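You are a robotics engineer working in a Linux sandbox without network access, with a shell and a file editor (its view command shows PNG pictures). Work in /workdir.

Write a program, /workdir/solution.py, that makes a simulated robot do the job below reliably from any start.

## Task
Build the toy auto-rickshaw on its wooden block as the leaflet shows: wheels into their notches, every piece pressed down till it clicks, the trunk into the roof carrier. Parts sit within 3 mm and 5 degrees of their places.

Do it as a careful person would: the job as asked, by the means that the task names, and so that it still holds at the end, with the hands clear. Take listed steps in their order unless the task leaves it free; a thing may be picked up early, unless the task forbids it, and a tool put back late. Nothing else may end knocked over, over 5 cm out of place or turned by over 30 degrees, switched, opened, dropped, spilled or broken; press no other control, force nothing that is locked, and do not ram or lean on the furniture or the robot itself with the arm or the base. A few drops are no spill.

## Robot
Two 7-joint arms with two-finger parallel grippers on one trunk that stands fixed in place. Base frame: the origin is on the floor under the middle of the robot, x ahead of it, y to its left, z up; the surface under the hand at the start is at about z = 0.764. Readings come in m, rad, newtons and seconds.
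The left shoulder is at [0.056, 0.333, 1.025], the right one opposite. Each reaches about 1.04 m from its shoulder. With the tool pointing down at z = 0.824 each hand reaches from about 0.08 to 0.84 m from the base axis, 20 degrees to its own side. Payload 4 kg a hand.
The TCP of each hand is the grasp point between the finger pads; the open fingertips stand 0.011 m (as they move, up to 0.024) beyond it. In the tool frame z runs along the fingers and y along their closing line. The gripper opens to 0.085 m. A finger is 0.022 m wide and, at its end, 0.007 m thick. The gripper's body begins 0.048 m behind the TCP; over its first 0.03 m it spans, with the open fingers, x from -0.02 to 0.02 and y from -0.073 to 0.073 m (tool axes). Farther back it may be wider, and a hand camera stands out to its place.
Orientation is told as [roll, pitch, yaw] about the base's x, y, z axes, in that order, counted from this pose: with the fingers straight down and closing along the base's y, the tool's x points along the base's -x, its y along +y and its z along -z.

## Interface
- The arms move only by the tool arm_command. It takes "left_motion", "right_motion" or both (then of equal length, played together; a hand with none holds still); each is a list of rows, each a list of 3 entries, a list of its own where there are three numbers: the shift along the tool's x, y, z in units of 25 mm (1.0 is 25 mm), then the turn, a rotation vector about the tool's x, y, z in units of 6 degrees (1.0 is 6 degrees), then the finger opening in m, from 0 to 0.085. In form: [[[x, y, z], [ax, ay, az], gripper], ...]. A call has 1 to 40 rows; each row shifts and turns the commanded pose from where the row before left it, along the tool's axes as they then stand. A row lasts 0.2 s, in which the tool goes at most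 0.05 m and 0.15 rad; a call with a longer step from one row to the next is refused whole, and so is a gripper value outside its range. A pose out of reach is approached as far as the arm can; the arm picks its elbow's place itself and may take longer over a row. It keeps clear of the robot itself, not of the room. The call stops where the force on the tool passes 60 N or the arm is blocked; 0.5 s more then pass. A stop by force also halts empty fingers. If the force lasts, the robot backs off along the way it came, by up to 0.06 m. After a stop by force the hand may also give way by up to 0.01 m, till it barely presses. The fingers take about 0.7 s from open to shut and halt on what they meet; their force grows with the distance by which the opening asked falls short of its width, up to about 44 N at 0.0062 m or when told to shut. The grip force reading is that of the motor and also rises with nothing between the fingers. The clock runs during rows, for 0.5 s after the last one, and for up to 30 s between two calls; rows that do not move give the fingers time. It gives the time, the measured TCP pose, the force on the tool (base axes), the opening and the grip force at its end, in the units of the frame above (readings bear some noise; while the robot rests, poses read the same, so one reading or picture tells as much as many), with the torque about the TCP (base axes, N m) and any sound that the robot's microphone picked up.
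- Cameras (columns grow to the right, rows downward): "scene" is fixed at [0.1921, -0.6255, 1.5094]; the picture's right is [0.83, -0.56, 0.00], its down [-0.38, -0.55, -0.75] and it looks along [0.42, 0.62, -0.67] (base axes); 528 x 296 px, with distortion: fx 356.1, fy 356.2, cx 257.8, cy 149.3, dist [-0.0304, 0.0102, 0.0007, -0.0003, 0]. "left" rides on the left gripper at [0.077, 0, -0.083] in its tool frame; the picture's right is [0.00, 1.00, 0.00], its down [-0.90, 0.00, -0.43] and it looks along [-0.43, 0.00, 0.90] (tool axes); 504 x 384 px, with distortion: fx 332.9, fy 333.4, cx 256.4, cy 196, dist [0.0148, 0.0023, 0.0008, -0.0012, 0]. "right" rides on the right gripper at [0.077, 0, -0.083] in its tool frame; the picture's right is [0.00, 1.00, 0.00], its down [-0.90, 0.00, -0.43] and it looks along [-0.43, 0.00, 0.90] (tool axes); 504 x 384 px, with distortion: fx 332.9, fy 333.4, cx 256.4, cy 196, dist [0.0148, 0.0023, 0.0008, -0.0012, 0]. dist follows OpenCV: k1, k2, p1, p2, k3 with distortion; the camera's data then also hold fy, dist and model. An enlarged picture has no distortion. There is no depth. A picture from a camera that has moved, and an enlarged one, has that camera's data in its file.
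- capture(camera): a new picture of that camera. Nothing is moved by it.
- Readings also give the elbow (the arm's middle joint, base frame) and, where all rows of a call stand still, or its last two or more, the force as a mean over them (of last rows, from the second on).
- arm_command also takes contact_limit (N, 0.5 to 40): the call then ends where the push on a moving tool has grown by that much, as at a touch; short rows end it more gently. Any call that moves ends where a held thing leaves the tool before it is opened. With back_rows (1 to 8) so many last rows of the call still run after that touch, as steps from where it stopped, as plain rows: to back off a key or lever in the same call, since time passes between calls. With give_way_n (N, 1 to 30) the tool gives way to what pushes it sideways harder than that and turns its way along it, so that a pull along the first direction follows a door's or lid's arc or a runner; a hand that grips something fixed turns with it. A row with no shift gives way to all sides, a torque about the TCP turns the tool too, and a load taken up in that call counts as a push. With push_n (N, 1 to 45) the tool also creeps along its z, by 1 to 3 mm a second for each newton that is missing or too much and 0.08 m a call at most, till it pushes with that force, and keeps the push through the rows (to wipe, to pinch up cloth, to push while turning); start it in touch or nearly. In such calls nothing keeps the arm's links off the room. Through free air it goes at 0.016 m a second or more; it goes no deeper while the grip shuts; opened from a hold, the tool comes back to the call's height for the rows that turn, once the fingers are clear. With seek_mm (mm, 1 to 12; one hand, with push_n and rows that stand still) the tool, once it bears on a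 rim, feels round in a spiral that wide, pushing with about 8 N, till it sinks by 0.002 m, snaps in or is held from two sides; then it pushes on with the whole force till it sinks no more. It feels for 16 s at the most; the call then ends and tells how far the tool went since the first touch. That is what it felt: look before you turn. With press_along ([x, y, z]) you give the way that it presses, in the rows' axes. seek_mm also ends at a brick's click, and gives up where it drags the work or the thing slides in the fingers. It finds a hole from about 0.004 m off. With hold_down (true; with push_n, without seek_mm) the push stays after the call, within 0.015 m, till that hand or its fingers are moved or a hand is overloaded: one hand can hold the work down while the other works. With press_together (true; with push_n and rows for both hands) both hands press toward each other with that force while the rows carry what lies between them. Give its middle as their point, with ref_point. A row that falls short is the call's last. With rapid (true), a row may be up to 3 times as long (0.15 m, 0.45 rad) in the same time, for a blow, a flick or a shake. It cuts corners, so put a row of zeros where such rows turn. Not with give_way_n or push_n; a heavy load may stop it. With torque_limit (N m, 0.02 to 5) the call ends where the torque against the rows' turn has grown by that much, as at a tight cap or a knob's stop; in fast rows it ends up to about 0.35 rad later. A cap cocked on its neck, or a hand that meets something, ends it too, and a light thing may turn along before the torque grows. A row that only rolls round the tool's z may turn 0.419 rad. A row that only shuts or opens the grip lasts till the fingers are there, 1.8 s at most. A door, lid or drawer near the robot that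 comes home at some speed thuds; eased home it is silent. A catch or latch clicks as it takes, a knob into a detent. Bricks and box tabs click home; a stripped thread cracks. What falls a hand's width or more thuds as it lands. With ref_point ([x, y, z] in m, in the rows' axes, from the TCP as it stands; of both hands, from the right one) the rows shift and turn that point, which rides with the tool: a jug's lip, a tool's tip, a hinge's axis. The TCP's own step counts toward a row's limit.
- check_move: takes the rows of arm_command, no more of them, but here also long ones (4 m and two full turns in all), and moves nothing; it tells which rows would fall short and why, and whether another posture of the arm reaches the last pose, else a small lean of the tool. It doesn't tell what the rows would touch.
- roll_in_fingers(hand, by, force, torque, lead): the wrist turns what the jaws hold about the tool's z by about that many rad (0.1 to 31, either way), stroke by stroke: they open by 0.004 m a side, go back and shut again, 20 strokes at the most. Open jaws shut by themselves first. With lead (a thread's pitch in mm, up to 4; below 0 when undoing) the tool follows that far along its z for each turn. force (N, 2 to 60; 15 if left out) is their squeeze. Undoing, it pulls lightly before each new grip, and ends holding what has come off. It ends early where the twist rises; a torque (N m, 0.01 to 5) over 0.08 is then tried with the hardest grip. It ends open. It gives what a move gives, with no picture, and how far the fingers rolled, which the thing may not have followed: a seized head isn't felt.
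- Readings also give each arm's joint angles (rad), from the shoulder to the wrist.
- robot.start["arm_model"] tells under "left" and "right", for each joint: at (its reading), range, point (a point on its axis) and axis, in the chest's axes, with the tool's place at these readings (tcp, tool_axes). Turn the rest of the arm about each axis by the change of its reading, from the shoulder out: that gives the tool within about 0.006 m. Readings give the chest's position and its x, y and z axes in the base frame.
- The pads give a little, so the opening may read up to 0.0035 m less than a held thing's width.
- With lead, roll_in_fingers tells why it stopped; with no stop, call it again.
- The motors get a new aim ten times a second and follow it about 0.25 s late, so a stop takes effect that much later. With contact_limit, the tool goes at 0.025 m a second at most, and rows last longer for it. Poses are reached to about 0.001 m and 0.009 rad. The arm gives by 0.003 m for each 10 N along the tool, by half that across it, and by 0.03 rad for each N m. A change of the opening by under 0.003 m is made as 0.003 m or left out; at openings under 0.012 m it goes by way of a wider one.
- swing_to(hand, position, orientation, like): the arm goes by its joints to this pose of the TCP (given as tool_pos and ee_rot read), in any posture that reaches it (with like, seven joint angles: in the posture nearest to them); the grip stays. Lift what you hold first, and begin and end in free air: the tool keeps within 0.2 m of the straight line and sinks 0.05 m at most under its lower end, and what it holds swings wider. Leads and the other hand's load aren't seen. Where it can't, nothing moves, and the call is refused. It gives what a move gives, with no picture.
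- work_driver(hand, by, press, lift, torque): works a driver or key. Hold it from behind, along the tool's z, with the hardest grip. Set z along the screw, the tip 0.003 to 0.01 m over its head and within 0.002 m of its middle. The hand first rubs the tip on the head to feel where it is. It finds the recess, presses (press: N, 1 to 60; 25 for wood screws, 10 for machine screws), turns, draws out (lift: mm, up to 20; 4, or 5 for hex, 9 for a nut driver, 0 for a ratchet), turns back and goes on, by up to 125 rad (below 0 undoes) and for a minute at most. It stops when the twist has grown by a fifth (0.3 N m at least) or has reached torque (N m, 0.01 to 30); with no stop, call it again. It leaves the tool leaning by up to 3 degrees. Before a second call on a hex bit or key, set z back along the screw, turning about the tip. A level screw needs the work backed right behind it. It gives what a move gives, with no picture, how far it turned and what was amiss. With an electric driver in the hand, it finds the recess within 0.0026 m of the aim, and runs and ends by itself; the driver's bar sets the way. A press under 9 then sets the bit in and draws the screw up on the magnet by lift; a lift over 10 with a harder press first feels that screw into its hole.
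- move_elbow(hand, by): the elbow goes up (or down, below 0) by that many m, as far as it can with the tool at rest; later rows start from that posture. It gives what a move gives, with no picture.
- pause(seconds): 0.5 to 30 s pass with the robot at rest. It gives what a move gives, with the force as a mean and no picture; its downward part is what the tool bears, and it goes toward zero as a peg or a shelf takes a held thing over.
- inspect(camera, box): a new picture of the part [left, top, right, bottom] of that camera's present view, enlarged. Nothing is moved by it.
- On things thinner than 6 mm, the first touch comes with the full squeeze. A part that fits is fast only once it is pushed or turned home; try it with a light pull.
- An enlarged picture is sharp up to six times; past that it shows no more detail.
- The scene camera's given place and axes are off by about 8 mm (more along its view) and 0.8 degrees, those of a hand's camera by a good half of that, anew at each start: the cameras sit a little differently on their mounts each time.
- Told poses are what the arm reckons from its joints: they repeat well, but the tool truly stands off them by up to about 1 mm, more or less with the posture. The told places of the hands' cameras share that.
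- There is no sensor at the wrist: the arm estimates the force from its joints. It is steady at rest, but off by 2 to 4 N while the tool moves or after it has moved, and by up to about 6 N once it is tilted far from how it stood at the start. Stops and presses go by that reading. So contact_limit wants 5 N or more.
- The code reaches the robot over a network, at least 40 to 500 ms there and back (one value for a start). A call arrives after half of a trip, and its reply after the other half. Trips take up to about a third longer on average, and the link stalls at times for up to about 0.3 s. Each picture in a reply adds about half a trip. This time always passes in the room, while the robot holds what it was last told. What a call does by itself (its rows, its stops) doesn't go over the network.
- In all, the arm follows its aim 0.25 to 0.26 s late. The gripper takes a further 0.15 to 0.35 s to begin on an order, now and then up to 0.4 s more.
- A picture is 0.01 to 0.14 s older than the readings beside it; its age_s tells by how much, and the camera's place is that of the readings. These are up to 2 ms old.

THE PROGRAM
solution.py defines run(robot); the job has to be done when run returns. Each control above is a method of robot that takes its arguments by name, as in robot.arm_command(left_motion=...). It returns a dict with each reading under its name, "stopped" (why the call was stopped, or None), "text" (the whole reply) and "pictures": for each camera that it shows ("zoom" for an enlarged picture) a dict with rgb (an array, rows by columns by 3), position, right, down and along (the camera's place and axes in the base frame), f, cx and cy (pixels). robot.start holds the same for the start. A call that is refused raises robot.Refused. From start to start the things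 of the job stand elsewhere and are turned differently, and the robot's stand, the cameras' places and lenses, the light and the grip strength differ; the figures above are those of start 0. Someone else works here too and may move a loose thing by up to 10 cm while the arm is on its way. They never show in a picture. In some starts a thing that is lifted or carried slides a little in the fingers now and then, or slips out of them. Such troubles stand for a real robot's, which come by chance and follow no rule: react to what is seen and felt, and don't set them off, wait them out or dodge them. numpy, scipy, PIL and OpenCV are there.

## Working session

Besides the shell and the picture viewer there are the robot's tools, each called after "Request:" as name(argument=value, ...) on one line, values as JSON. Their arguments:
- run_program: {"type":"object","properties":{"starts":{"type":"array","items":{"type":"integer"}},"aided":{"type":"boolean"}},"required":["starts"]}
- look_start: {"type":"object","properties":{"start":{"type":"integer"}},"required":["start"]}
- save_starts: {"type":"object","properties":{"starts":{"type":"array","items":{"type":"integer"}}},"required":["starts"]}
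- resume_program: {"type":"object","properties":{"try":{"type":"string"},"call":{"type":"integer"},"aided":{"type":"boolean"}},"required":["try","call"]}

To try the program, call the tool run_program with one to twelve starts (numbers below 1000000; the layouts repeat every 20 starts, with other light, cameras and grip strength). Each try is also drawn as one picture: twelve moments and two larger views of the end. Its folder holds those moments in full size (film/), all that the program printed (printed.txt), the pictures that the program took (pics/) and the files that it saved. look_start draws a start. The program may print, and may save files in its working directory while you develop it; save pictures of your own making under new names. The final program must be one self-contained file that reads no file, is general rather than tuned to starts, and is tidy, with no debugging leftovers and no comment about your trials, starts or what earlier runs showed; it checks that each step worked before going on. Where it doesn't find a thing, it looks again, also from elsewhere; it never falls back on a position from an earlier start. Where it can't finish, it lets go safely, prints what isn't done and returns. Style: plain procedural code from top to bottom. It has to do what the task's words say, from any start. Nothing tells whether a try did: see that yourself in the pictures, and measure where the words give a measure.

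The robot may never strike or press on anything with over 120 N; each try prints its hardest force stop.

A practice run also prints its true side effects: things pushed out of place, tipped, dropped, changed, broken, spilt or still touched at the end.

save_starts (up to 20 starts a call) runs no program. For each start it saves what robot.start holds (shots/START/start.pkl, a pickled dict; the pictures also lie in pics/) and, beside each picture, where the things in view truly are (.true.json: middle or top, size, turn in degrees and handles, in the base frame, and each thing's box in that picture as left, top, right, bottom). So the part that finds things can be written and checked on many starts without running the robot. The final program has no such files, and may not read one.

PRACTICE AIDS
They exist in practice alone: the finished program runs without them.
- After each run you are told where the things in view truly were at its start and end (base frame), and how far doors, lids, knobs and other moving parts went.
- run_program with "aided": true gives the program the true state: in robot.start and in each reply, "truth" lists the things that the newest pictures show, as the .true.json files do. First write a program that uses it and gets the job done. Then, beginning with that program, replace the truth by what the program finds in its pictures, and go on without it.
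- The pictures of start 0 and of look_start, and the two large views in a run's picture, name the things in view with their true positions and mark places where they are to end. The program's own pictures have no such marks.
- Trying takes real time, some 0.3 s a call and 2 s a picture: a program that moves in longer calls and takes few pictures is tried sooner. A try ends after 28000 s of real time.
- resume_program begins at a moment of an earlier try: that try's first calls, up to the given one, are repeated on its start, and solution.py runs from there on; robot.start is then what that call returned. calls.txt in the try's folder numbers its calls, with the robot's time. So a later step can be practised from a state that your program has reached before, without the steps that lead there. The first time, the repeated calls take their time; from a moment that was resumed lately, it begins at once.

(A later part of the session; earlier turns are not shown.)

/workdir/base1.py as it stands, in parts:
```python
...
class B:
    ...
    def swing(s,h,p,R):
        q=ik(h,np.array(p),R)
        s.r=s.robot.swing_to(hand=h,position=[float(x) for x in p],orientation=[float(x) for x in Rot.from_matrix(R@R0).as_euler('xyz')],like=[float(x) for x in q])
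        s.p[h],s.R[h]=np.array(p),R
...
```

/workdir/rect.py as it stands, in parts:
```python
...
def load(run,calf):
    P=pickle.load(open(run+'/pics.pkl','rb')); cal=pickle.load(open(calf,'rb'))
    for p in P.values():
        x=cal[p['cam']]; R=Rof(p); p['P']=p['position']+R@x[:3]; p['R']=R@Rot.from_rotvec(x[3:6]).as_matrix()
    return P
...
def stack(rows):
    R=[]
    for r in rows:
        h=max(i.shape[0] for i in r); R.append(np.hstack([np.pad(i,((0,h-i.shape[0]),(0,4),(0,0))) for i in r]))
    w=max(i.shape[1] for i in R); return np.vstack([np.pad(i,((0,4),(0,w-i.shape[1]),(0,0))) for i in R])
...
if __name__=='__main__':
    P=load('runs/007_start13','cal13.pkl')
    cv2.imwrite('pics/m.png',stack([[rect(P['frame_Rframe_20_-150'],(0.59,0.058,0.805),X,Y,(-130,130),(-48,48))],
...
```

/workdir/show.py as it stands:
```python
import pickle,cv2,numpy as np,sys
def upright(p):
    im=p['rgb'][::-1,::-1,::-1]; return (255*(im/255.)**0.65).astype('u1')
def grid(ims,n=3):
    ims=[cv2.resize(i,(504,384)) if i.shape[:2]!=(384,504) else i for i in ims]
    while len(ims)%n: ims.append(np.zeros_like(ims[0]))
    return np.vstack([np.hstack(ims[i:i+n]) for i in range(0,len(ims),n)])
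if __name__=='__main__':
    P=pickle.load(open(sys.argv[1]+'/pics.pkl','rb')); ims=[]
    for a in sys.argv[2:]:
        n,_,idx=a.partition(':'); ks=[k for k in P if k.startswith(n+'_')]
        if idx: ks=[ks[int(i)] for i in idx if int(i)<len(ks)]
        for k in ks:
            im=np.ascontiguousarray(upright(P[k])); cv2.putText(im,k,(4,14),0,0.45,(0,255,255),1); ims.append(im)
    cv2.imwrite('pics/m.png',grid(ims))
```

```bash
mkdir -p /workdir/src && cd /workdir
cat > src/a_geo.py <<'E'
# ---------------------------------------------------------------- rigid motions

EX, EY, EZ = np.eye(3)
MM = 0.001


def unit(v):
    return v / np.maximum(np.linalg.norm(v, axis=-1, keepdims=True), 1e-12)


def rotation(vector):
    return Rotation.from_rotvec(vector).as_matrix()


def rotation_vector(R):
    return Rotation.from_matrix(R).as_rotvec()


def about(axis, degrees):
    return rotation(np.multiply.outer(np.radians(degrees), axis))


def turn_between(a, b):
    """Rotation vector of the shortest turn that takes direction a to direction b."""
    axis = np.cross(a, b)
    sine = np.linalg.norm(axis)
    if sine < 1e-9:
        axis = np.cross(a, EX if abs(a[0]) < 0.9 else EY)
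    return unit(axis) * np.arctan2(sine, a @ b)


def rigid(R=np.eye(3), p=(0, 0, 0)):
    T = np.eye(4)
    T[:3, :3], T[:3, 3] = R, p
    return T


def offset(x, y, z):
    """A shift given in millimetres."""
    return rigid(p=np.array([x, y, z]) * MM)


def inverse(T):
    return rigid(T[:3, :3].T, -T[:3, :3].T @ T[:3, 3])


def carry(T, points):
    return points @ T[:3, :3].T + T[:3, 3]


def shifted(T, vector):
    return rigid(T[:3, :3], T[:3, 3] + vector)


def nudged(T, step, pivot):
    """T shifted by step[:3] and turned by step[3:] about the pivot."""
    R = rotation(step[3:])
    return rigid(R, pivot + step[:3] - R @ pivot) @ T


def angle_between(A, B):
    return np.degrees(np.arccos(np.clip((np.trace(A[:3, :3].T @ B[:3, :3]) - 1) / 2, -1, 1)))


def sphere_points(count):
    k = np.arange(count) + 0.5
    z, a = 1 - 2 * k / count, k * np.pi * (3 - np.sqrt(5))
    return np.stack([np.sqrt(1 - z * z) * np.cos(a), np.sqrt(1 - z * z) * np.sin(a), z], 1)


# ---------------------------------------------------------------- shapes made of convex solids (given in mm)

COLOURS = ["green", "black", "red", "yellow", "blue", "white", "grey", "tan", "chrome", "wood"]


def solid(points, colour, radius=0.0):
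    """The convex hull of the points, grown by a radius that rounds its edges."""
    points = np.array(points, float) * MM
    hull = ConvexHull(points)
    planes, face = np.unique(np.round(hull.equations, 7) + 0.0, axis=0, return_inverse=True)
    edges = []
    for i, corners in enumerate(hull.simplices):
        for k, j in enumerate(hull.neighbors[i]):
            a, b = planes[face[i], :3], planes[face[j], :3]
            if i < j and a @ b < 0.99999:
                edges.append([*points[np.delete(corners, k)], a, b])
    return dict(planes=planes, edges=np.array(edges), corners=points[hull.vertices], colour=COLOURS.index(colour),
                radius=radius * MM, facets=points[hull.simplices], facet_normals=hull.equations[:, :3])


def span(extent):
    """A (from, to) pair stays as it is; a single number is a width about zero."""
    return (-extent / 2, extent / 2) if np.isscalar(extent) else tuple(sorted(extent))


def box(x, y, z, colour, radius=0.0):
    sides = [(low + radius, high - radius) for low, high in map(span, (x, y, z))]
    return solid(list(itertools.product(*sides)), colour, radius)


def prism(outline, y, colour):
    """An outline in x and z, drawn out along y."""
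    return solid([(x, side, z) for x, z in outline for side in span(y)], colour)


def turned(axis, profile, colour, centre=(0, 0, 0), sides=24):
    """A solid of revolution; the profile lists (place on the axis, radius)."""
    a = np.arange(sides) * 2 * np.pi / sides
    grow = 2 / (1 + np.cos(np.pi / sides))
    rings = [np.stack([np.full(sides, h), grow * r * np.cos(a), grow * r * np.sin(a)], 1) for h, r in profile]
    return solid(np.roll(np.vstack(rings), axis, 1) + centre, colour)


def peg(x, y, colour):
    """The 7 mm peg with a chamfered tip under a part's origin."""
    return solid([(i * (x / 2 - c), j * (y / 2 - c), z) for z, c in ((0, 0), (-5.8, 0), (-7, 1.2))
                  for i in (-1, 1) for j in (-1, 1)], colour)


def mouth(centre, x, y, axis=2):
    """The rim of a rectangular opening in a face whose outward normal is +axis."""
    u, v, n = np.roll(np.eye(3), 2 - axis, 1)
    c = np.array(centre) * MM
    return [[c + (s * a * p - b * q) * MM / 2, c + (s * a * p + b * q) * MM / 2, n, -s * a]
            for a, p, b, q in ((u, x, v, y), (v, y, u, x)) for s in (-1, 1)]


def depth_outside(shape, points):
    """For each point and solid: how far the point lies outside the solid's planes (below 0: inside)."""
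    planes = shape["planes"]
    return np.maximum.reduceat(points @ planes[:, :3].T + planes[:, 3], shape["first"], axis=-1)


def build_shape(solids, rims=(), pitch=2.0):
    """Joins solids into a shape with sample points on its outer edges and on its skin."""
    planes = [s["planes"] - [0, 0, 0, s["radius"]] for s in solids]
    shape = dict(planes=np.vstack(planes), first=np.cumsum([0] + [len(p) for p in planes[:-1]]),
                 radii=np.array([s["radius"] for s in solids]), colours=np.array([s["colour"] for s in solids]))
    shape["plane_radii"] = np.repeat(shape["radii"], [len(p) for p in planes])
    corners = np.vstack([s["corners"] + s["radius"] * d for s in solids for d in (*np.eye(3), *-np.eye(3))])
    shape["hull"] = corners[ConvexHull(corners).vertices]
    shape["middle"] = (corners.min(0) + corners.max(0)) / 2
    shape["reach"] = np.linalg.norm(corners - shape["middle"], axis=1).max()

    rows = []
    groups = [(s["edges"], s["radius"], s["colour"], 0) for s in solids] + [(rims, 0.0, solids[0]["colour"], 1)]
    for edges, radius, colour, is_rim in groups:
        for a, b, n1, n2 in edges:
            length = np.linalg.norm(b - a)
            count = max(1, int(length / (pitch * MM)))
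            if length > 1.4 * MM:
                rows += [[*(a + (b - a) * (k + 0.5) / count), *((b - a) / length), *n1, *n2, radius, colour, is_rim]
                         for k in range(count)]
    rows = np.array(rows)
    p, along, n1, n2 = np.split(rows[:, :12], 4, axis=1)
    radius, colour, is_rim = rows[:, 12], rows[:, 13].astype(int), rows[:, 14] > 0
    outer = p + unit(n1 + n2) * radius[:, None]
    keep = depth_outside(shape, outer).min(1) > -0.1 * MM - 0.3 * radius
    covered = np.ones(len(p), bool)
    for n, other in ((n1, n2), (n2, n1)):
        beyond = unit(other - n * (other * n).sum(1, keepdims=True)) * 0.4 * MM
        under = depth_outside(shape, p + beyond - n * 0.1 * MM) < 0
        open_above = depth_outside(shape, p + beyond + n * 0.1 * MM).min(1) > 0
        seam = (under & (shape["colours"] == colour[:, None])).any(1) & open_above & ((n * other).sum(1) < 0.9)
        keep &= ~seam | (radius > 0)
        covered &= depth_outside(shape, p - beyond + n * 0.1 * MM).min(1) < 0
    keep = (keep & (~covered | (radius > 0))) | is_rim
    shape["edge"] = dict(p=p[keep], along=along[keep], n1=n1[keep], n2=n2[keep], radius=radius[keep],
                         colour=colour[keep], rim=is_rim[keep], sharp=(n1 * n2).sum(1)[keep] < 0.88)

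    random = np.random.default_rng(0)
    skin = []
    for s in solids:
        a, b, c = s["facets"].transpose(1, 0, 2)
        area = np.linalg.norm(np.cross(b - a, c - a), axis=1) / 2
        pick = random.choice(len(area), int(area.sum() / (1.5 * pitch * MM) ** 2) + 4, p=area / area.sum())
        w = random.dirichlet(np.ones(3), len(pick))
        n = s["facet_normals"][pick]
        skin.append(np.c_[(s["facets"][pick] * w[:, :, None]).sum(1) + n * s["radius"], n, np.full(len(n), s["colour"])])
    skin = random.permutation(np.vstack(skin))
    skin = skin[depth_outside(shape, skin[:, :3] + skin[:, 3:6] * 0.2 * MM).min(1) > 0]
    shape["skin"] = dict(p=skin[:, :3], n=skin[:, 3:6], colour=skin[:, 6].astype(int))
    return shape


def hidden(shape, eye, points, shrink=0.25 * MM):
    """Which of the points the shape hides from the eye (all in the shape's own axes)."""
    normals = shape["planes"][:, :3].astype(np.float32)
    at_eye = (normals @ eye + shape["planes"][:, 3] + shrink + 0.45 * shape["plane_radii"]).astype(np.float32)
    slope = (points - eye).astype(np.float32) @ normals.T
    slope[slope == 0] = 1e-12
    t = -at_eye / slope
    enter = np.maximum.reduceat(np.where(slope < 0, t, 0), shape["first"], axis=1)
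    leave = np.minimum.reduceat(np.where(slope > 0, t, 1), shape["first"], axis=1)
    return (enter < leave).any(1)


def visible_edges(shape, eye):
    """The edge samples seen from the eye: points, directions, outward normals, colours, outline flags."""
    e = shape["edge"]
    sight = eye - e["p"]
    front1, front2 = (e["n1"] * sight).sum(1) > 0, (e["n2"] * sight).sum(1) > 0
    outline = (front1 != front2) & ~e["rim"]
    use = np.flatnonzero(np.where(e["rim"], front1, outline | (front1 & front2 & e["sharp"])))
    mean = unit(e["n1"][use] + e["n2"][use])
    out = unit(np.cross(e["along"][use], sight[use]))
    out *= np.where((out * mean).sum(1, keepdims=True) < 0, -1, 1)
    p = e["p"][use] + np.where(outline[use, None], out, mean) * e["radius"][use, None]
    seen = ~hidden(shape, eye, p)
    use = use[seen]
    return dict(p=p[seen], along=e["along"][use], out=out[seen], colour=e["colour"][use], outline=outline[use],
                soft=~outline[use] & (e["radius"][use] > 1.2 * MM))


def visible_skin(shape, eye, count):
    s = shape["skin"]
    use = np.flatnonzero((unit(eye - s["p"]) * s["n"]).sum(1) > 0.25)[:2 * count]
    use = use[~hidden(shape, eye, s["p"][use])][:count]
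    return s["p"][use], s["colour"][use]
E
cat > pm.py <<'E'
# parametric models for fitting
import itertools,numpy as np,cv2,pickle
from scipy.spatial import ConvexHull
from scipy.spatial.transform import Rotation
exec(open('src/a_geo.py').read())
PM={}
def pm(**d):
    def f(fn): PM[fn.__name__]=(fn,d); return fn
    return f
def both(f): return [f(s) for s in (-1,1)]
@pm(x0=-125,x1=-117,x2=-50,x3=55,x4=77,x5=118,w=72,wi=27,nw=40,f0=9,f1=18,n1=-85.5,n2=105,nh=3.3,nd=8,c=1.5,cz=2,s1=40.6,s2=24.6,mx=66,m1=10.6,m2=22.6,h=16)
def frame(x0,x1,x2,x3,x4,x5,w,wi,nw,f0,f1,n1,n2,nh,nd,c,cz,s1,s2,mx,m1,m2,h):
    S=[box((x2,x3),w,(-h,0),'grey'),box((x0,x1),2*wi,(-h,0),'grey'),box((x3,x4),nw,(-h,0),'grey')]
    for a,n,b,y0,y1 in ((x0,n1,x2,wi,w/2),(x4,n2,x5,f0,f1)):
        for s in (-1,1):
            y=(s*y0,s*y1); S+=[box((a,b),y,(-h,-nd),'grey')]+[prism([(e,-nd),(e,0),(n+k*(nh+c),0),(n+k*nh,-cz),(n+k*nh,-nd)],y,'grey') for e,k in ((a,-1),(b,1))]
    return S,mouth((0,0,0),s1,s2)+mouth((mx,0,0),m1,m2)
@pm(x0=-125,x1=-55,x2=55,w=110,wr=74,t=10,p0=-17,p1=-9,pw=56,ph=44,pr=1.5,a=-115,b=-76,c=7,d=30,e=46.5,e1=9.6,f=-8,fy=48,f1=60.6,f2=4.6)
def floor(x0,x1,x2,w,wr,t,p0,p1,pw,ph,pr,a,b,c,d,e,e1,f,fy,f1,f2):
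    return [box((x1,x2),w,(0,t),'green'),box((x0,x1),wr,(0,t),'green'),box((p0,p1),pw,(t-2,ph),'green',pr),peg(40,24,'green')],sum([mouth((x,y,t),u,v) for x,y,u,v in ((a,0,10.6,40.6),(b,0,24.6,30.6),(c,0,16.6,22.6),(d,0,8.6,8.6),(e,0,e1,40.6),(f,fy,f1,f2),(f,-fy,f1,f2))],[])
@pm(x0=-11,x1=8,x2=46,w=36,z1=25,h=36,a=59,az=31.5,b=67,bz=21,c=64,cz=18,d=43,e=57,ez=20,t=4,s=30.5)
def mud(x0,x1,x2,w,z1,h,a,az,b,bz,c,cz,d,e,ez,t,s):
    return [box((x0,x2),w,(z1,h),'green'),box((x0,x1),w,(0,z1),'green'),prism([(x2,h),(a,az),(b,bz),(c,cz),(x2,z1)],w,'green'),peg(10,22,'green')]+both(lambda k:prism([(x1,0),(d,0),(e,ez),(e,ez+1.5),(x2,z1),(x1,z1)],(k*w/2,k*(w/2-t)),'green')),mouth((s,0,h),10.6,10.6)
@pm(z=14,x0=-10.5,r0=6,x1=-3,r=11,x2=9,rl=9.7,x3=11.3,r3=6.5,x4=12.5,bx=14,by=14,bz=4)
def lamp(z,x0,r0,x1,r,x2,rl,x3,r3,x4,bx,by,bz):
    return [turned(0,[(x0,r0),(x1,r),(x2,r)],'chrome',(0,0,z)),turned(0,[(x2,rl),(x3,r3),(x4,1.5)],'yellow',(0,0,z)),box(bx,by,(0,bz+2),'grey',0.6),peg(10,10,'chrome')],[]
@pm(px=9,py=14,ph=50,z=52.5,r=4.5,rg=5.5,g0=18,g1=33)
def bar(px,py,ph,z,r,rg,g0,g1):
    return [box(px,py,(0,ph),'black',0.6),turned(1,[(-g0,r),(g0,r)],'black',(0,0,z),16),peg(8,8,'black')]+both(lambda s:turned(1,[(s*g0,rg),(s*g1,rg)],'red',(0,0,z),16)),[]
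@pm(x=24,y=34,z=24,r=3)
def dseat(x,y,z,r): return [box(x,y,(0,z),'tan',r),peg(16,22,'tan')],[]
@pm(x0=-23,x1=19,w=68,z=22,b0=-23,b1=-12,bz=18,h=56,r=3,wb=68)
def pseat(x0,x1,w,z,b0,b1,bz,h,r,wb): return [box((x0,x1),w,(0,z),'red',r),box((b0,b1),wb,(bz,h),'red',r),peg(24,30,'red')],[]
@pm(t=16,w=84,h=49,s1=4.6,s2=48.6,z0=33,z1=38,sw=82,i0=28,i1=38,j0=20,j1=28)
def cowl(t,w,h,s1,s2,z0,z1,sw,i0,i1,j0,j1):
    return [box(t,w,(0,h),'green'),peg(9,40,'green'),box((7,8.6),sw,(z0,z1),'yellow')]+both(lambda s:box((7,9),(s*i0,s*i1),(j0,j1),'yellow')),mouth((0,0,h),s1,s2)
@pm(t=6,w=82,h=40,wi=70,z0=6,z1=35)
def screen(t,w,h,wi,z0,z1):
    return [box(t,w,(0,z0),'black'),box(t,w,(z1,h),'black'),peg(4,48,'black')]+both(lambda s:box(t,(s*wi/2,s*w/2),(z0,z1),'black')),[]
@pm(x0=-10,x1=10,wl=74,z0=16,z1=50,h=89,w=110,t=4,gx=56,bx=42,tx=27,th=89,s1=10.6,s2=36.6,sx=0,gz=54,g0=21,bz=54,wi=62,w0=58,w1=78,y0=40,y1=45,yw=108)
def shell(x0,x1,wl,z0,z1,h,w,t,gx,bx,tx,th,s1,s2,sx,gz,g0,bz,wi,w0,w1,y0,y1,yw):
    return [box((x0,x1),w,(z1,h),'black'),box((x0,x1),w,(z0,z1),'green'),box((x0,x1),wl,(0,z0),'green'),peg(10,40,'green'),box((x0-.6,x0+1),wi,(w0,w1),'white'),box((x0-.6,x0+1),yw,(y0,y1),'yellow')]+both(lambda s:box((x0-1,x0+1),(s*37,s*51),(22,32),'red'))+both(lambda s:box((x1,gx),(s*w/2,s*(w/2-t)),(g0,gz),'green'))+both(lambda s:prism([(x1,gz),(bx,gz),(tx,th),(x1,th)],(s*w/2,s*(w/2-t)),'black')),mouth((sx,0,h),s1,s2)
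@pm(x=86,t=5,h=81,z0=22,z1=27,sw=84)
def door(x,t,h,z0,z1,sw): return [box(x,t,(0,h),'green'),peg(60,4,'green'),box(sw,6,(z0,z1),'yellow')],[]
@pm(x0=-13,x1=153,w=114,t=12,vw=110,a=166,az=8,b=176,bz=0,c=174,cz=-2,vz=5,s0=103,s1=115,sw=44,sh=32,sr=2.5,m=48,r=0.6)
def canopy(x0,x1,w,t,vw,a,az,b,bz,c,cz,vz,s0,s1,sw,sh,sr,m,r):
    return [box((x0,x1),w,(0,t),'black',r),prism([(x1-1,t),(a,az),(b,bz),(c,cz),(x1-1,vz)],vw,'black'),box((s0,s1),sw,(t-2,sh),'yellow',sr),peg(10,36,'black')],mouth((m,0,t),24.6,20.6)
@pm(x=68,y=54,h=14,xi=56,yi=40,f=3)
def carrier(x,y,h,xi,yi,f):
    return [box(x,y,(0,f),'white'),peg(24,20,'white')]+both(lambda s:box((s*xi/2,s*x/2),y,(f,h),'white'))+both(lambda s:box(xi,(s*yi/2,s*y/2),(f,h),'white')),[]
@pm(x=54,y=37,z=25,r=2,a=12.5,b=15.5)
def trunk(x,y,z,r,a,b): return [box(x,y,(0.5,z+.5),'blue',r)]+both(lambda s:box((s*a,s*b),y+1,(0,z+1),'yellow',1)),[]
def tyre(c,r,w,wt,rs,rh): return [turned(1,[(c-w,rs),(c-wt,r),(c+wt,r),(c+w,rs)],'black',sides=28),turned(1,[(c-w-.3,rh),(c+w+.3,rh)],'yellow',sides=20)]
@pm(r=25,w=8,wt=4,rs=22,rh=14.5,ra=3.2,l=17)
def wheel(r,w,wt,rs,rh,ra,l): return tyre(0,r,w,wt,rs,rh)+[turned(1,[(-l,ra),(l,ra)],'chrome',sides=12)],[]
@pm(r=25,w=8,wt=4,rs=22,rh=14.5,ra=3.2,c=45)
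def axle(r,w,wt,rs,rh,ra,c): return tyre(c,r,w,wt,rs,rh)+tyre(-c,r,w,wt,rs,rh)+[turned(1,[(-c,ra),(c,ra)],'chrome',sides=12)],[]
def model(n,**kw): fn,d=PM[n]; return build_shape(*fn(**{**d,**kw}))
E
cat > src/c_edge.py <<'E'
# ---------------------------------------------------------------- fitting a shape's edges to pictures

def make_view(picture, camera):
    """A picture with its camera's pose, as brightness and two colour differences on a log scale."""
    r, g, b = cv2.split(np.log(cv2.GaussianBlur(picture["rgb"].astype(np.float32), (0, 0), 0.7) + 14))
    return dict(T=camera, f=picture["f"], c=np.array([picture["cx"], picture["cy"]]), rgb=picture["rgb"],
                size=np.array(r.shape[::-1]), image=cv2.merge([(r + g + b) / 3, 1.5 * (r - g), 1.2 * ((r + g) / 2 - b)]))


def project(view, points):
    q = (points - view["T"][:3, 3]) @ view["T"][:3, :3]
    depth = np.maximum(q[..., 2], 0.01)
    return view["c"] + view["f"] * q[..., :2] / depth[..., None], depth


def sample(image, pixels):
    flat = pixels.reshape(len(pixels), -1, 2).astype(np.float32)
    return cv2.remap(image, flat, None, cv2.INTER_LINEAR, borderMode=cv2.BORDER_REPLICATE).reshape(
        pixels.shape[:-1] + image.shape[2:])


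def in_sight(view, points, blockers):
    """Which points lie in the picture and behind none of the (shape, pose) blockers."""
    pixels, depth = project(view, points)
    seen = ((pixels > 3) & (pixels < view["size"] - 4)).all(1) & (depth > 0.03)
    eye = view["T"][:3, 3]
    for shape, T in [*blockers, *view.get("blockers", ())]:
        if not seen.any():
            break
        middle, sight = carry(T, shape["middle"]) - eye, points - eye
        reach = np.clip(sight @ middle / (sight * sight).sum(1), 0, 1)
        near = np.flatnonzero(seen & (np.linalg.norm(sight * reach[:, None] - middle, axis=1) < shape["reach"]))
        if len(near):
            back = inverse(T)
            seen[near] = ~hidden(shape, carry(back, eye), carry(back, points[near]), shape.get("shrink", 0.4 * MM))
    return seen


def edges_in_view(shape, T, view, blockers, most=500):
    edges = visible_edges(shape, carry(inverse(T), view["T"][:3, 3]))
    use = np.flatnonzero(in_sight(view, carry(T, edges["p"]), blockers)) if len(edges["p"]) else np.zeros(0, int)
    use = use[np.linspace(0, len(use) - 1, min(most, len(use))).astype(int)]
    return {key: value[use] for key, value in edges.items()}


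def measure_edges(edges, T, view, window):
    """Looks across each edge sample for the picture's edge, up to window metres off.

    Gives the samples in the world, the directions across them, the distances found and their strengths."""
    points = carry(T, edges["p"])
    pixels, depth = project(view, points)
    scale = view["f"] / depth
    along = project(view, points + edges["along"] @ T[:3, :3].T * MM)[0] - pixels
    length = np.linalg.norm(along, axis=1) / (scale * MM)
    along = unit(along)
    across = along[:, ::-1] * [1, -1]
    outward = project(view, points + edges["out"] @ T[:3, :3].T * MM)[0] - pixels
    across *= np.where((across * outward).sum(1, keepdims=True) < 0, -1, 1)

    reach = max(3.0, window * np.median(scale))
    stride = max(1.0, reach / 14)
    half = int(np.ceil(reach / stride)) + 1
    steps = np.arange(-half - 1, half + 2) * stride
    spread = np.array([-1, -0.5, 0, 0.5, 1]) * max(1.2, 0.7 * MM * np.median(scale))
    grid = pixels[:, None, None] + steps[:, None, None] * across[:, None, None] + spread[:, None] * along[:, None, None]
    profile = sample(view["image"], grid).mean(2)
    slope = np.linalg.norm(profile[:, 2:] - profile[:, :-2], axis=2)
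    middle, before, after = slope[:, 1:-1], slope[:, :-2], slope[:, 2:]
    merit = middle / (middle + 0.12) * ((middle >= before) & (middle >= after))
    if "likeness" in view:
        rows = np.arange(len(points))[:, None]
        like = sample(view["likeness"], grid[:, :, 2], edges["colour"])
        fall = np.clip(like[:, :-4] - like[:, 4:], -1, 1)
        merit = merit * np.where(edges["outline"][:, None], 0.6 + 0.5 * fall, 0.8)
    best = (merit * np.exp(-0.5 * (steps[2:-2] / (0.6 * reach)) ** 2)).argmax(1)
    rows = np.arange(len(points))
    m, b, a = middle[rows, best], before[rows, best], after[rows, best]
    found = steps[2:-2][best] + stride * np.clip((a - b) / np.maximum(2 * (2 * m - a - b), 1e-6), -0.5, 0.5)
    strength = np.clip(m / 0.10 - 0.25, 0, 1) * (merit[rows, best] > 0) * np.clip(length * 2 - 0.3, 0, 1)

    ray = (pixels - view["c"]) / view["f"]
    normal = np.c_[across, -(across * ray).sum(1)] @ view["T"][:3, :3].T
    return points, normal, found / scale, strength * np.where(edges["soft"], 0.15, 1.0), scale


def refine_pose(shape, T, views, blockers=(), windows=(4, 4, 3, 2, 1.5, 1, 1), stiffness=None):
    """Moves the shape till its edges lie on the pictures' edges. A stiffness matrix ties it to where it began."""
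    start = T
    for k, window in enumerate(windows):
        if k % 2 == 0:
            seen = [(view, edges_in_view(shape, T, view, blockers)) for view in views]
            seen = [(view, edges) for view, edges in seen if len(edges["p"]) > 5]
        if not seen:
            break
        found = [measure_edges(edges, T, view, window * MM) for view, edges in seen]
        points, normal, gap, strength, scale = map(np.concatenate, zip(*found))
        pivot = carry(T, shape["middle"])
        J = np.c_[normal, np.cross(points - pivot, normal)]
        tolerance = np.maximum(0.25 * window * MM, 0.5 / scale)
        damping = np.diag([1.0] * 3 + [shape["reach"] ** 2] * 3) * 0.3 / np.median(tolerance) ** 2
        drift = np.r_[pivot - carry(start, shape["middle"]), rotation_vector(T[:3, :3] @ start[:3, :3].T)]
        tie = np.zeros((6, 6)) if stiffness is None else stiffness
        step = np.zeros(6)
        for softness in (2.0, 1.4, 1.0):
            weight = strength / ((softness * tolerance) ** 2 + (gap - J @ step) ** 2) ** 2 * (softness * tolerance) ** 2
            step = np.linalg.solve(J.T @ (J * weight[:, None]) + damping + tie, J.T @ (gap * weight) - tie @ drift)
        T = nudged(T, step, pivot)
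    return T
E
cat > fitm.py <<'E'
from pm import *
import sys,time,json,os
exec(open('src/c_edge.py').read())
from show import grid
np.set_printoptions(precision=2,suppress=True,linewidth=170)
V=about(EZ,-90)
def camT(p): return rigid(np.array([p['right'],p['down'],p['along']]).T,p['position'])
def orth(T): u,_,v=np.linalg.svd(T[:3,:3]); return rigid(u@v,T[:3,3])
cal=pickle.load(open('cal13.pkl','rb')); OFF={'left':np.array([-0.8,0,0])*MM,'right':np.array([1.4,0.3,0])*MM}
def view13(p): x=cal[p['cam']]; v=make_view(p,shifted(orth(camT(p))@rigid(rotation(x[3:6]),x[:3]),-OFF[p['cam']])); v['pic']=p; return v
POS=dict(frame=(0.59,0.055,0.805),floor=(0.54,0.295,0.78),mud=(0.735,0.248,0.78),lamp=(0.655,0.24,0.78),bar=(0.655,0.295,0.78),dseat=(0.655,0.35,0.78),pseat=(0.655,0.43,0.78),cowl=(0.715,-0.225,0.78),screen=(0.715,-0.175,0.78),shell=(0.715,-0.286,0.78),door=(0.72,0.41,0.78),canopy=(0.54,-0.1415,0.78),carrier=(0.715,-0.075,0.78),axle=(0.735,0.121,0.797))
POSE={n:rigid(V,p) for n,p in POS.items()}; POSE['wheel']=rigid(about(EZ,-75),(0.6795,0.031,0.797))
POSE['trunk']=rigid(about(EZ,-173)@about(EX,-14),(0.604,-0.375,0.782))@offset(0,0,-13)
tray=build_shape([box(2000,2000,(-100,0),'wood')],pitch=200); 
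if os.path.exists('params.json'):
    for n,d in json.load(open('params.json')).items(): PM[n][1].update({k:v for k,v in d.items() if k in PM[n][1]})
def draw(v,items,blockers=(),flip=True):
    im=(255*(v['rgb'][...,::-1]/255.)**0.6).astype('u1').copy()
    for sh,T in items:
        e=edges_in_view(sh,T,v,blockers,3000)
        if not len(e['p']): continue
        for (x,y),o in zip(project(v,carry(T,e['p']))[0],e['outline']): cv2.circle(im,(int(x*8),int(y*8)),7,(255,0,255) if o else (255,255,0),-1,cv2.LINE_AA,3)
    return np.ascontiguousarray(im[::-1,::-1]) if flip else im
E
cat > t1.py <<'E'
from fitm import *
P=pickle.load(open('runs/007_start13/pics.pkl','rb'))
t=time.time(); M={n:model(n) for n in PM}; print('build',time.time()-t,{n:len(m['edge']['p']) for n,m in M.items()})
ims=[]
for n,i in [a.split(':') for a in sys.argv[1:]]:
    vs=[view13(p) for k,p in P.items() if k.startswith(n+'_')]
    bl=[(M[m],POSE[m]) for m in M if m!=n]+([(tray,rigid(p=(0,0,0.78)))] if n not in('wheel','axle','trunk') else [])
    t=time.time(); T=refine_pose(M[n],POSE[n],vs,bl); D=inverse(POSE[n])@T
    print(n,len(vs),D[:3,3]*1000,np.degrees(rotation_vector(D[:3,:3])),'%.2fs'%(time.time()-t))
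    ims+=[draw(vs[int(j)],[(M[n],T)],bl) for j in i]
cv2.imwrite('pics/m.png',grid(ims))
E
python3 t1.py frame:0 floor:0 mud:0 lamp:5 bar:0 dseat:0 pseat:5 shell:03 door:5 canopy:0 axle:0 wheel: cowl: screen: carrier: trunk:
```

```text
build 0.25017762184143066 {'frame': 1340, 'floor': 1270, 'mud': 634, 'lamp': 499, 'bar': 756, 'dseat': 246, 'pseat': 559, 'cowl': 624, 'screen': 622, 'shell': 1610, 'door': 714, 'canopy': 1047, 'carrier': 620, 'trunk': 436, 'wheel': 648, 'axle': 1500}
frame 4 [0.   0.31 0.8 ] [ 0.21 -0.11 -0.05] 0.10s
floor 7 [0.17 0.26 0.22] [ 0.11 -0.11  0.04] 0.16s
mud 4 [-0.24  0.39  0.14] [ 0.14  0.02 -0.03] 0.07s
lamp 10 [0.06 0.47 0.71] [ 1.   -2.26 -1.21] 0.09s
bar 6 [-0.05  1.59  0.78] [ 1.03  0.09 -0.35] 0.08s
dseat 6 [ 0.28  0.44 -0.04] [ 0.71 -0.86 -0.21] 0.06s
pseat 6 [-0.24  0.11 -0.26] [-0.31  0.76  0.38] 0.13s
shell 4 [-1.29 -1.48  1.07] [-0.48  0.23 -0.15] 0.13s
door 6 [-0.01  0.05  0.5 ] [-0.01 -0.19 -0.18] 0.10s
canopy 7 [-0.24  0.37  0.62] [ 0.03  0.06 -0.02] 0.13s
axle 4 [-0.5   0.34  0.8 ] [ 0.52 -3.39  0.11] 0.10s
wheel 4 [-3.04  0.76  1.31] [ 0.03 14.18  0.09] 0.07s
cowl 4 [ 0.35 -0.09  0.8 ] [-0.14 -0.29  0.11] 0.07s
screen 4 [0.02 0.61 0.35] [ 0.13 -0.01 -0.01] 0.07s
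carrier 4 [0.15 0.03 0.74] [-0.06 -0.15 -0.09] 0.08s
trunk 7 [-1.15 -0.06  1.16] [3.22 2.47 1.18] 0.12s
```

View /workdir/pics/m.png

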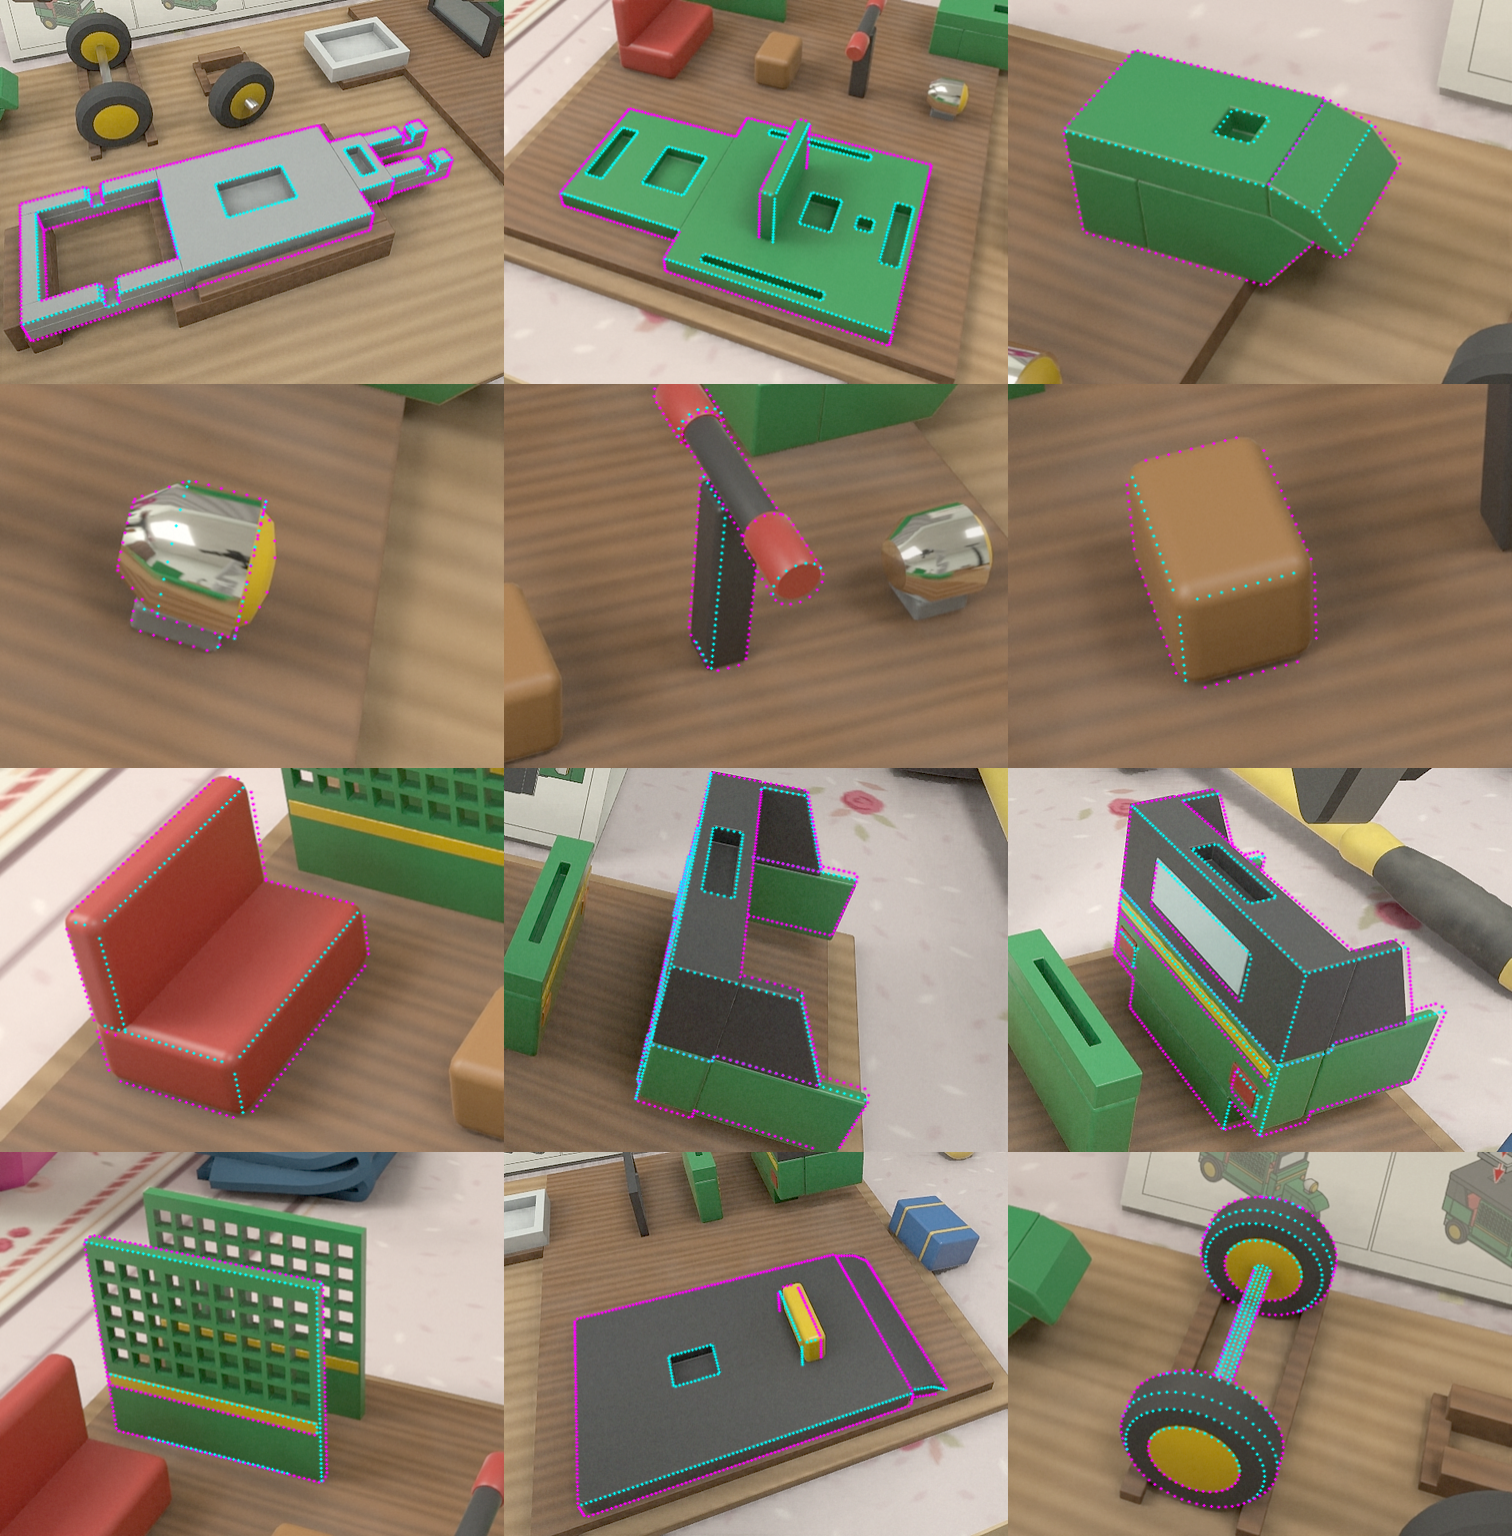

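```bash
cd /workdir && ls -la && wc -l src/*.py *.py
```

```text
total 128
drwxr-xr-x  7 agent agent  4096 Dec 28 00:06 .
drwxr-xr-x 22 root  root   4096 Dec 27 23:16 ..
-rw-r--r--  1 agent agent  5975 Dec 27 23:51 base0.py
-rw-r--r--  1 agent agent  6274 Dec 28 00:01 base1.py
-rw-r--r--  1 agent agent   293 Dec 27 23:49 cal13.pkl
-rw-r--r--  1 agent agent  3137 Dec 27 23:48 calib0.py
-rw-r--r--  1 agent agent  1770 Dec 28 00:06 fitm.py
-rw-r--r--  1 agent agent  1357 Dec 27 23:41 mont.py
drwxr-xr-x  2 agent agent  4096 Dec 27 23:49 pics
-rw-r--r--  1 agent agent  5284 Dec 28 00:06 pm.py
-rw-r--r--  1 agent agent  2190 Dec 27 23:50 rect.py
drwxr-xr-x 12 agent agent  4096 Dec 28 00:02 runs
drwxr-xr-x 22 agent agent  4096 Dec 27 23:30 shots
-rw-r--r--  1 agent agent   782 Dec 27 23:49 show.py
-rw-r--r--  1 agent agent  8203 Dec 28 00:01 solution.py
drwxr-xr-x  2 agent agent  4096 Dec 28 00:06 src
drwxr-xr-x  3 agent agent  4096 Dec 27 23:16 start0
-rw-r--r--  1 agent agent   727 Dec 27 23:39 stitch.py
-rw-r--r--  1 agent agent   687 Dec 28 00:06 t1.py
-rw-r--r--  1 agent agent   562 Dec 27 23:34 tab.py
-rw-r--r--  1 agent agent 23486 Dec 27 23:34 tab.txt
  219 src/a_geo.py
  108 src/c_edge.py
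   97 base0.py
   96 base1.py
   48 calib0.py
   23 fitm.py
   21 mont.py
   58 pm.py
   31 rect.py
   15 show.py
  120 solution.py
   15 stitch.py
   11 t1.py
   12 tab.py
  874 total
```

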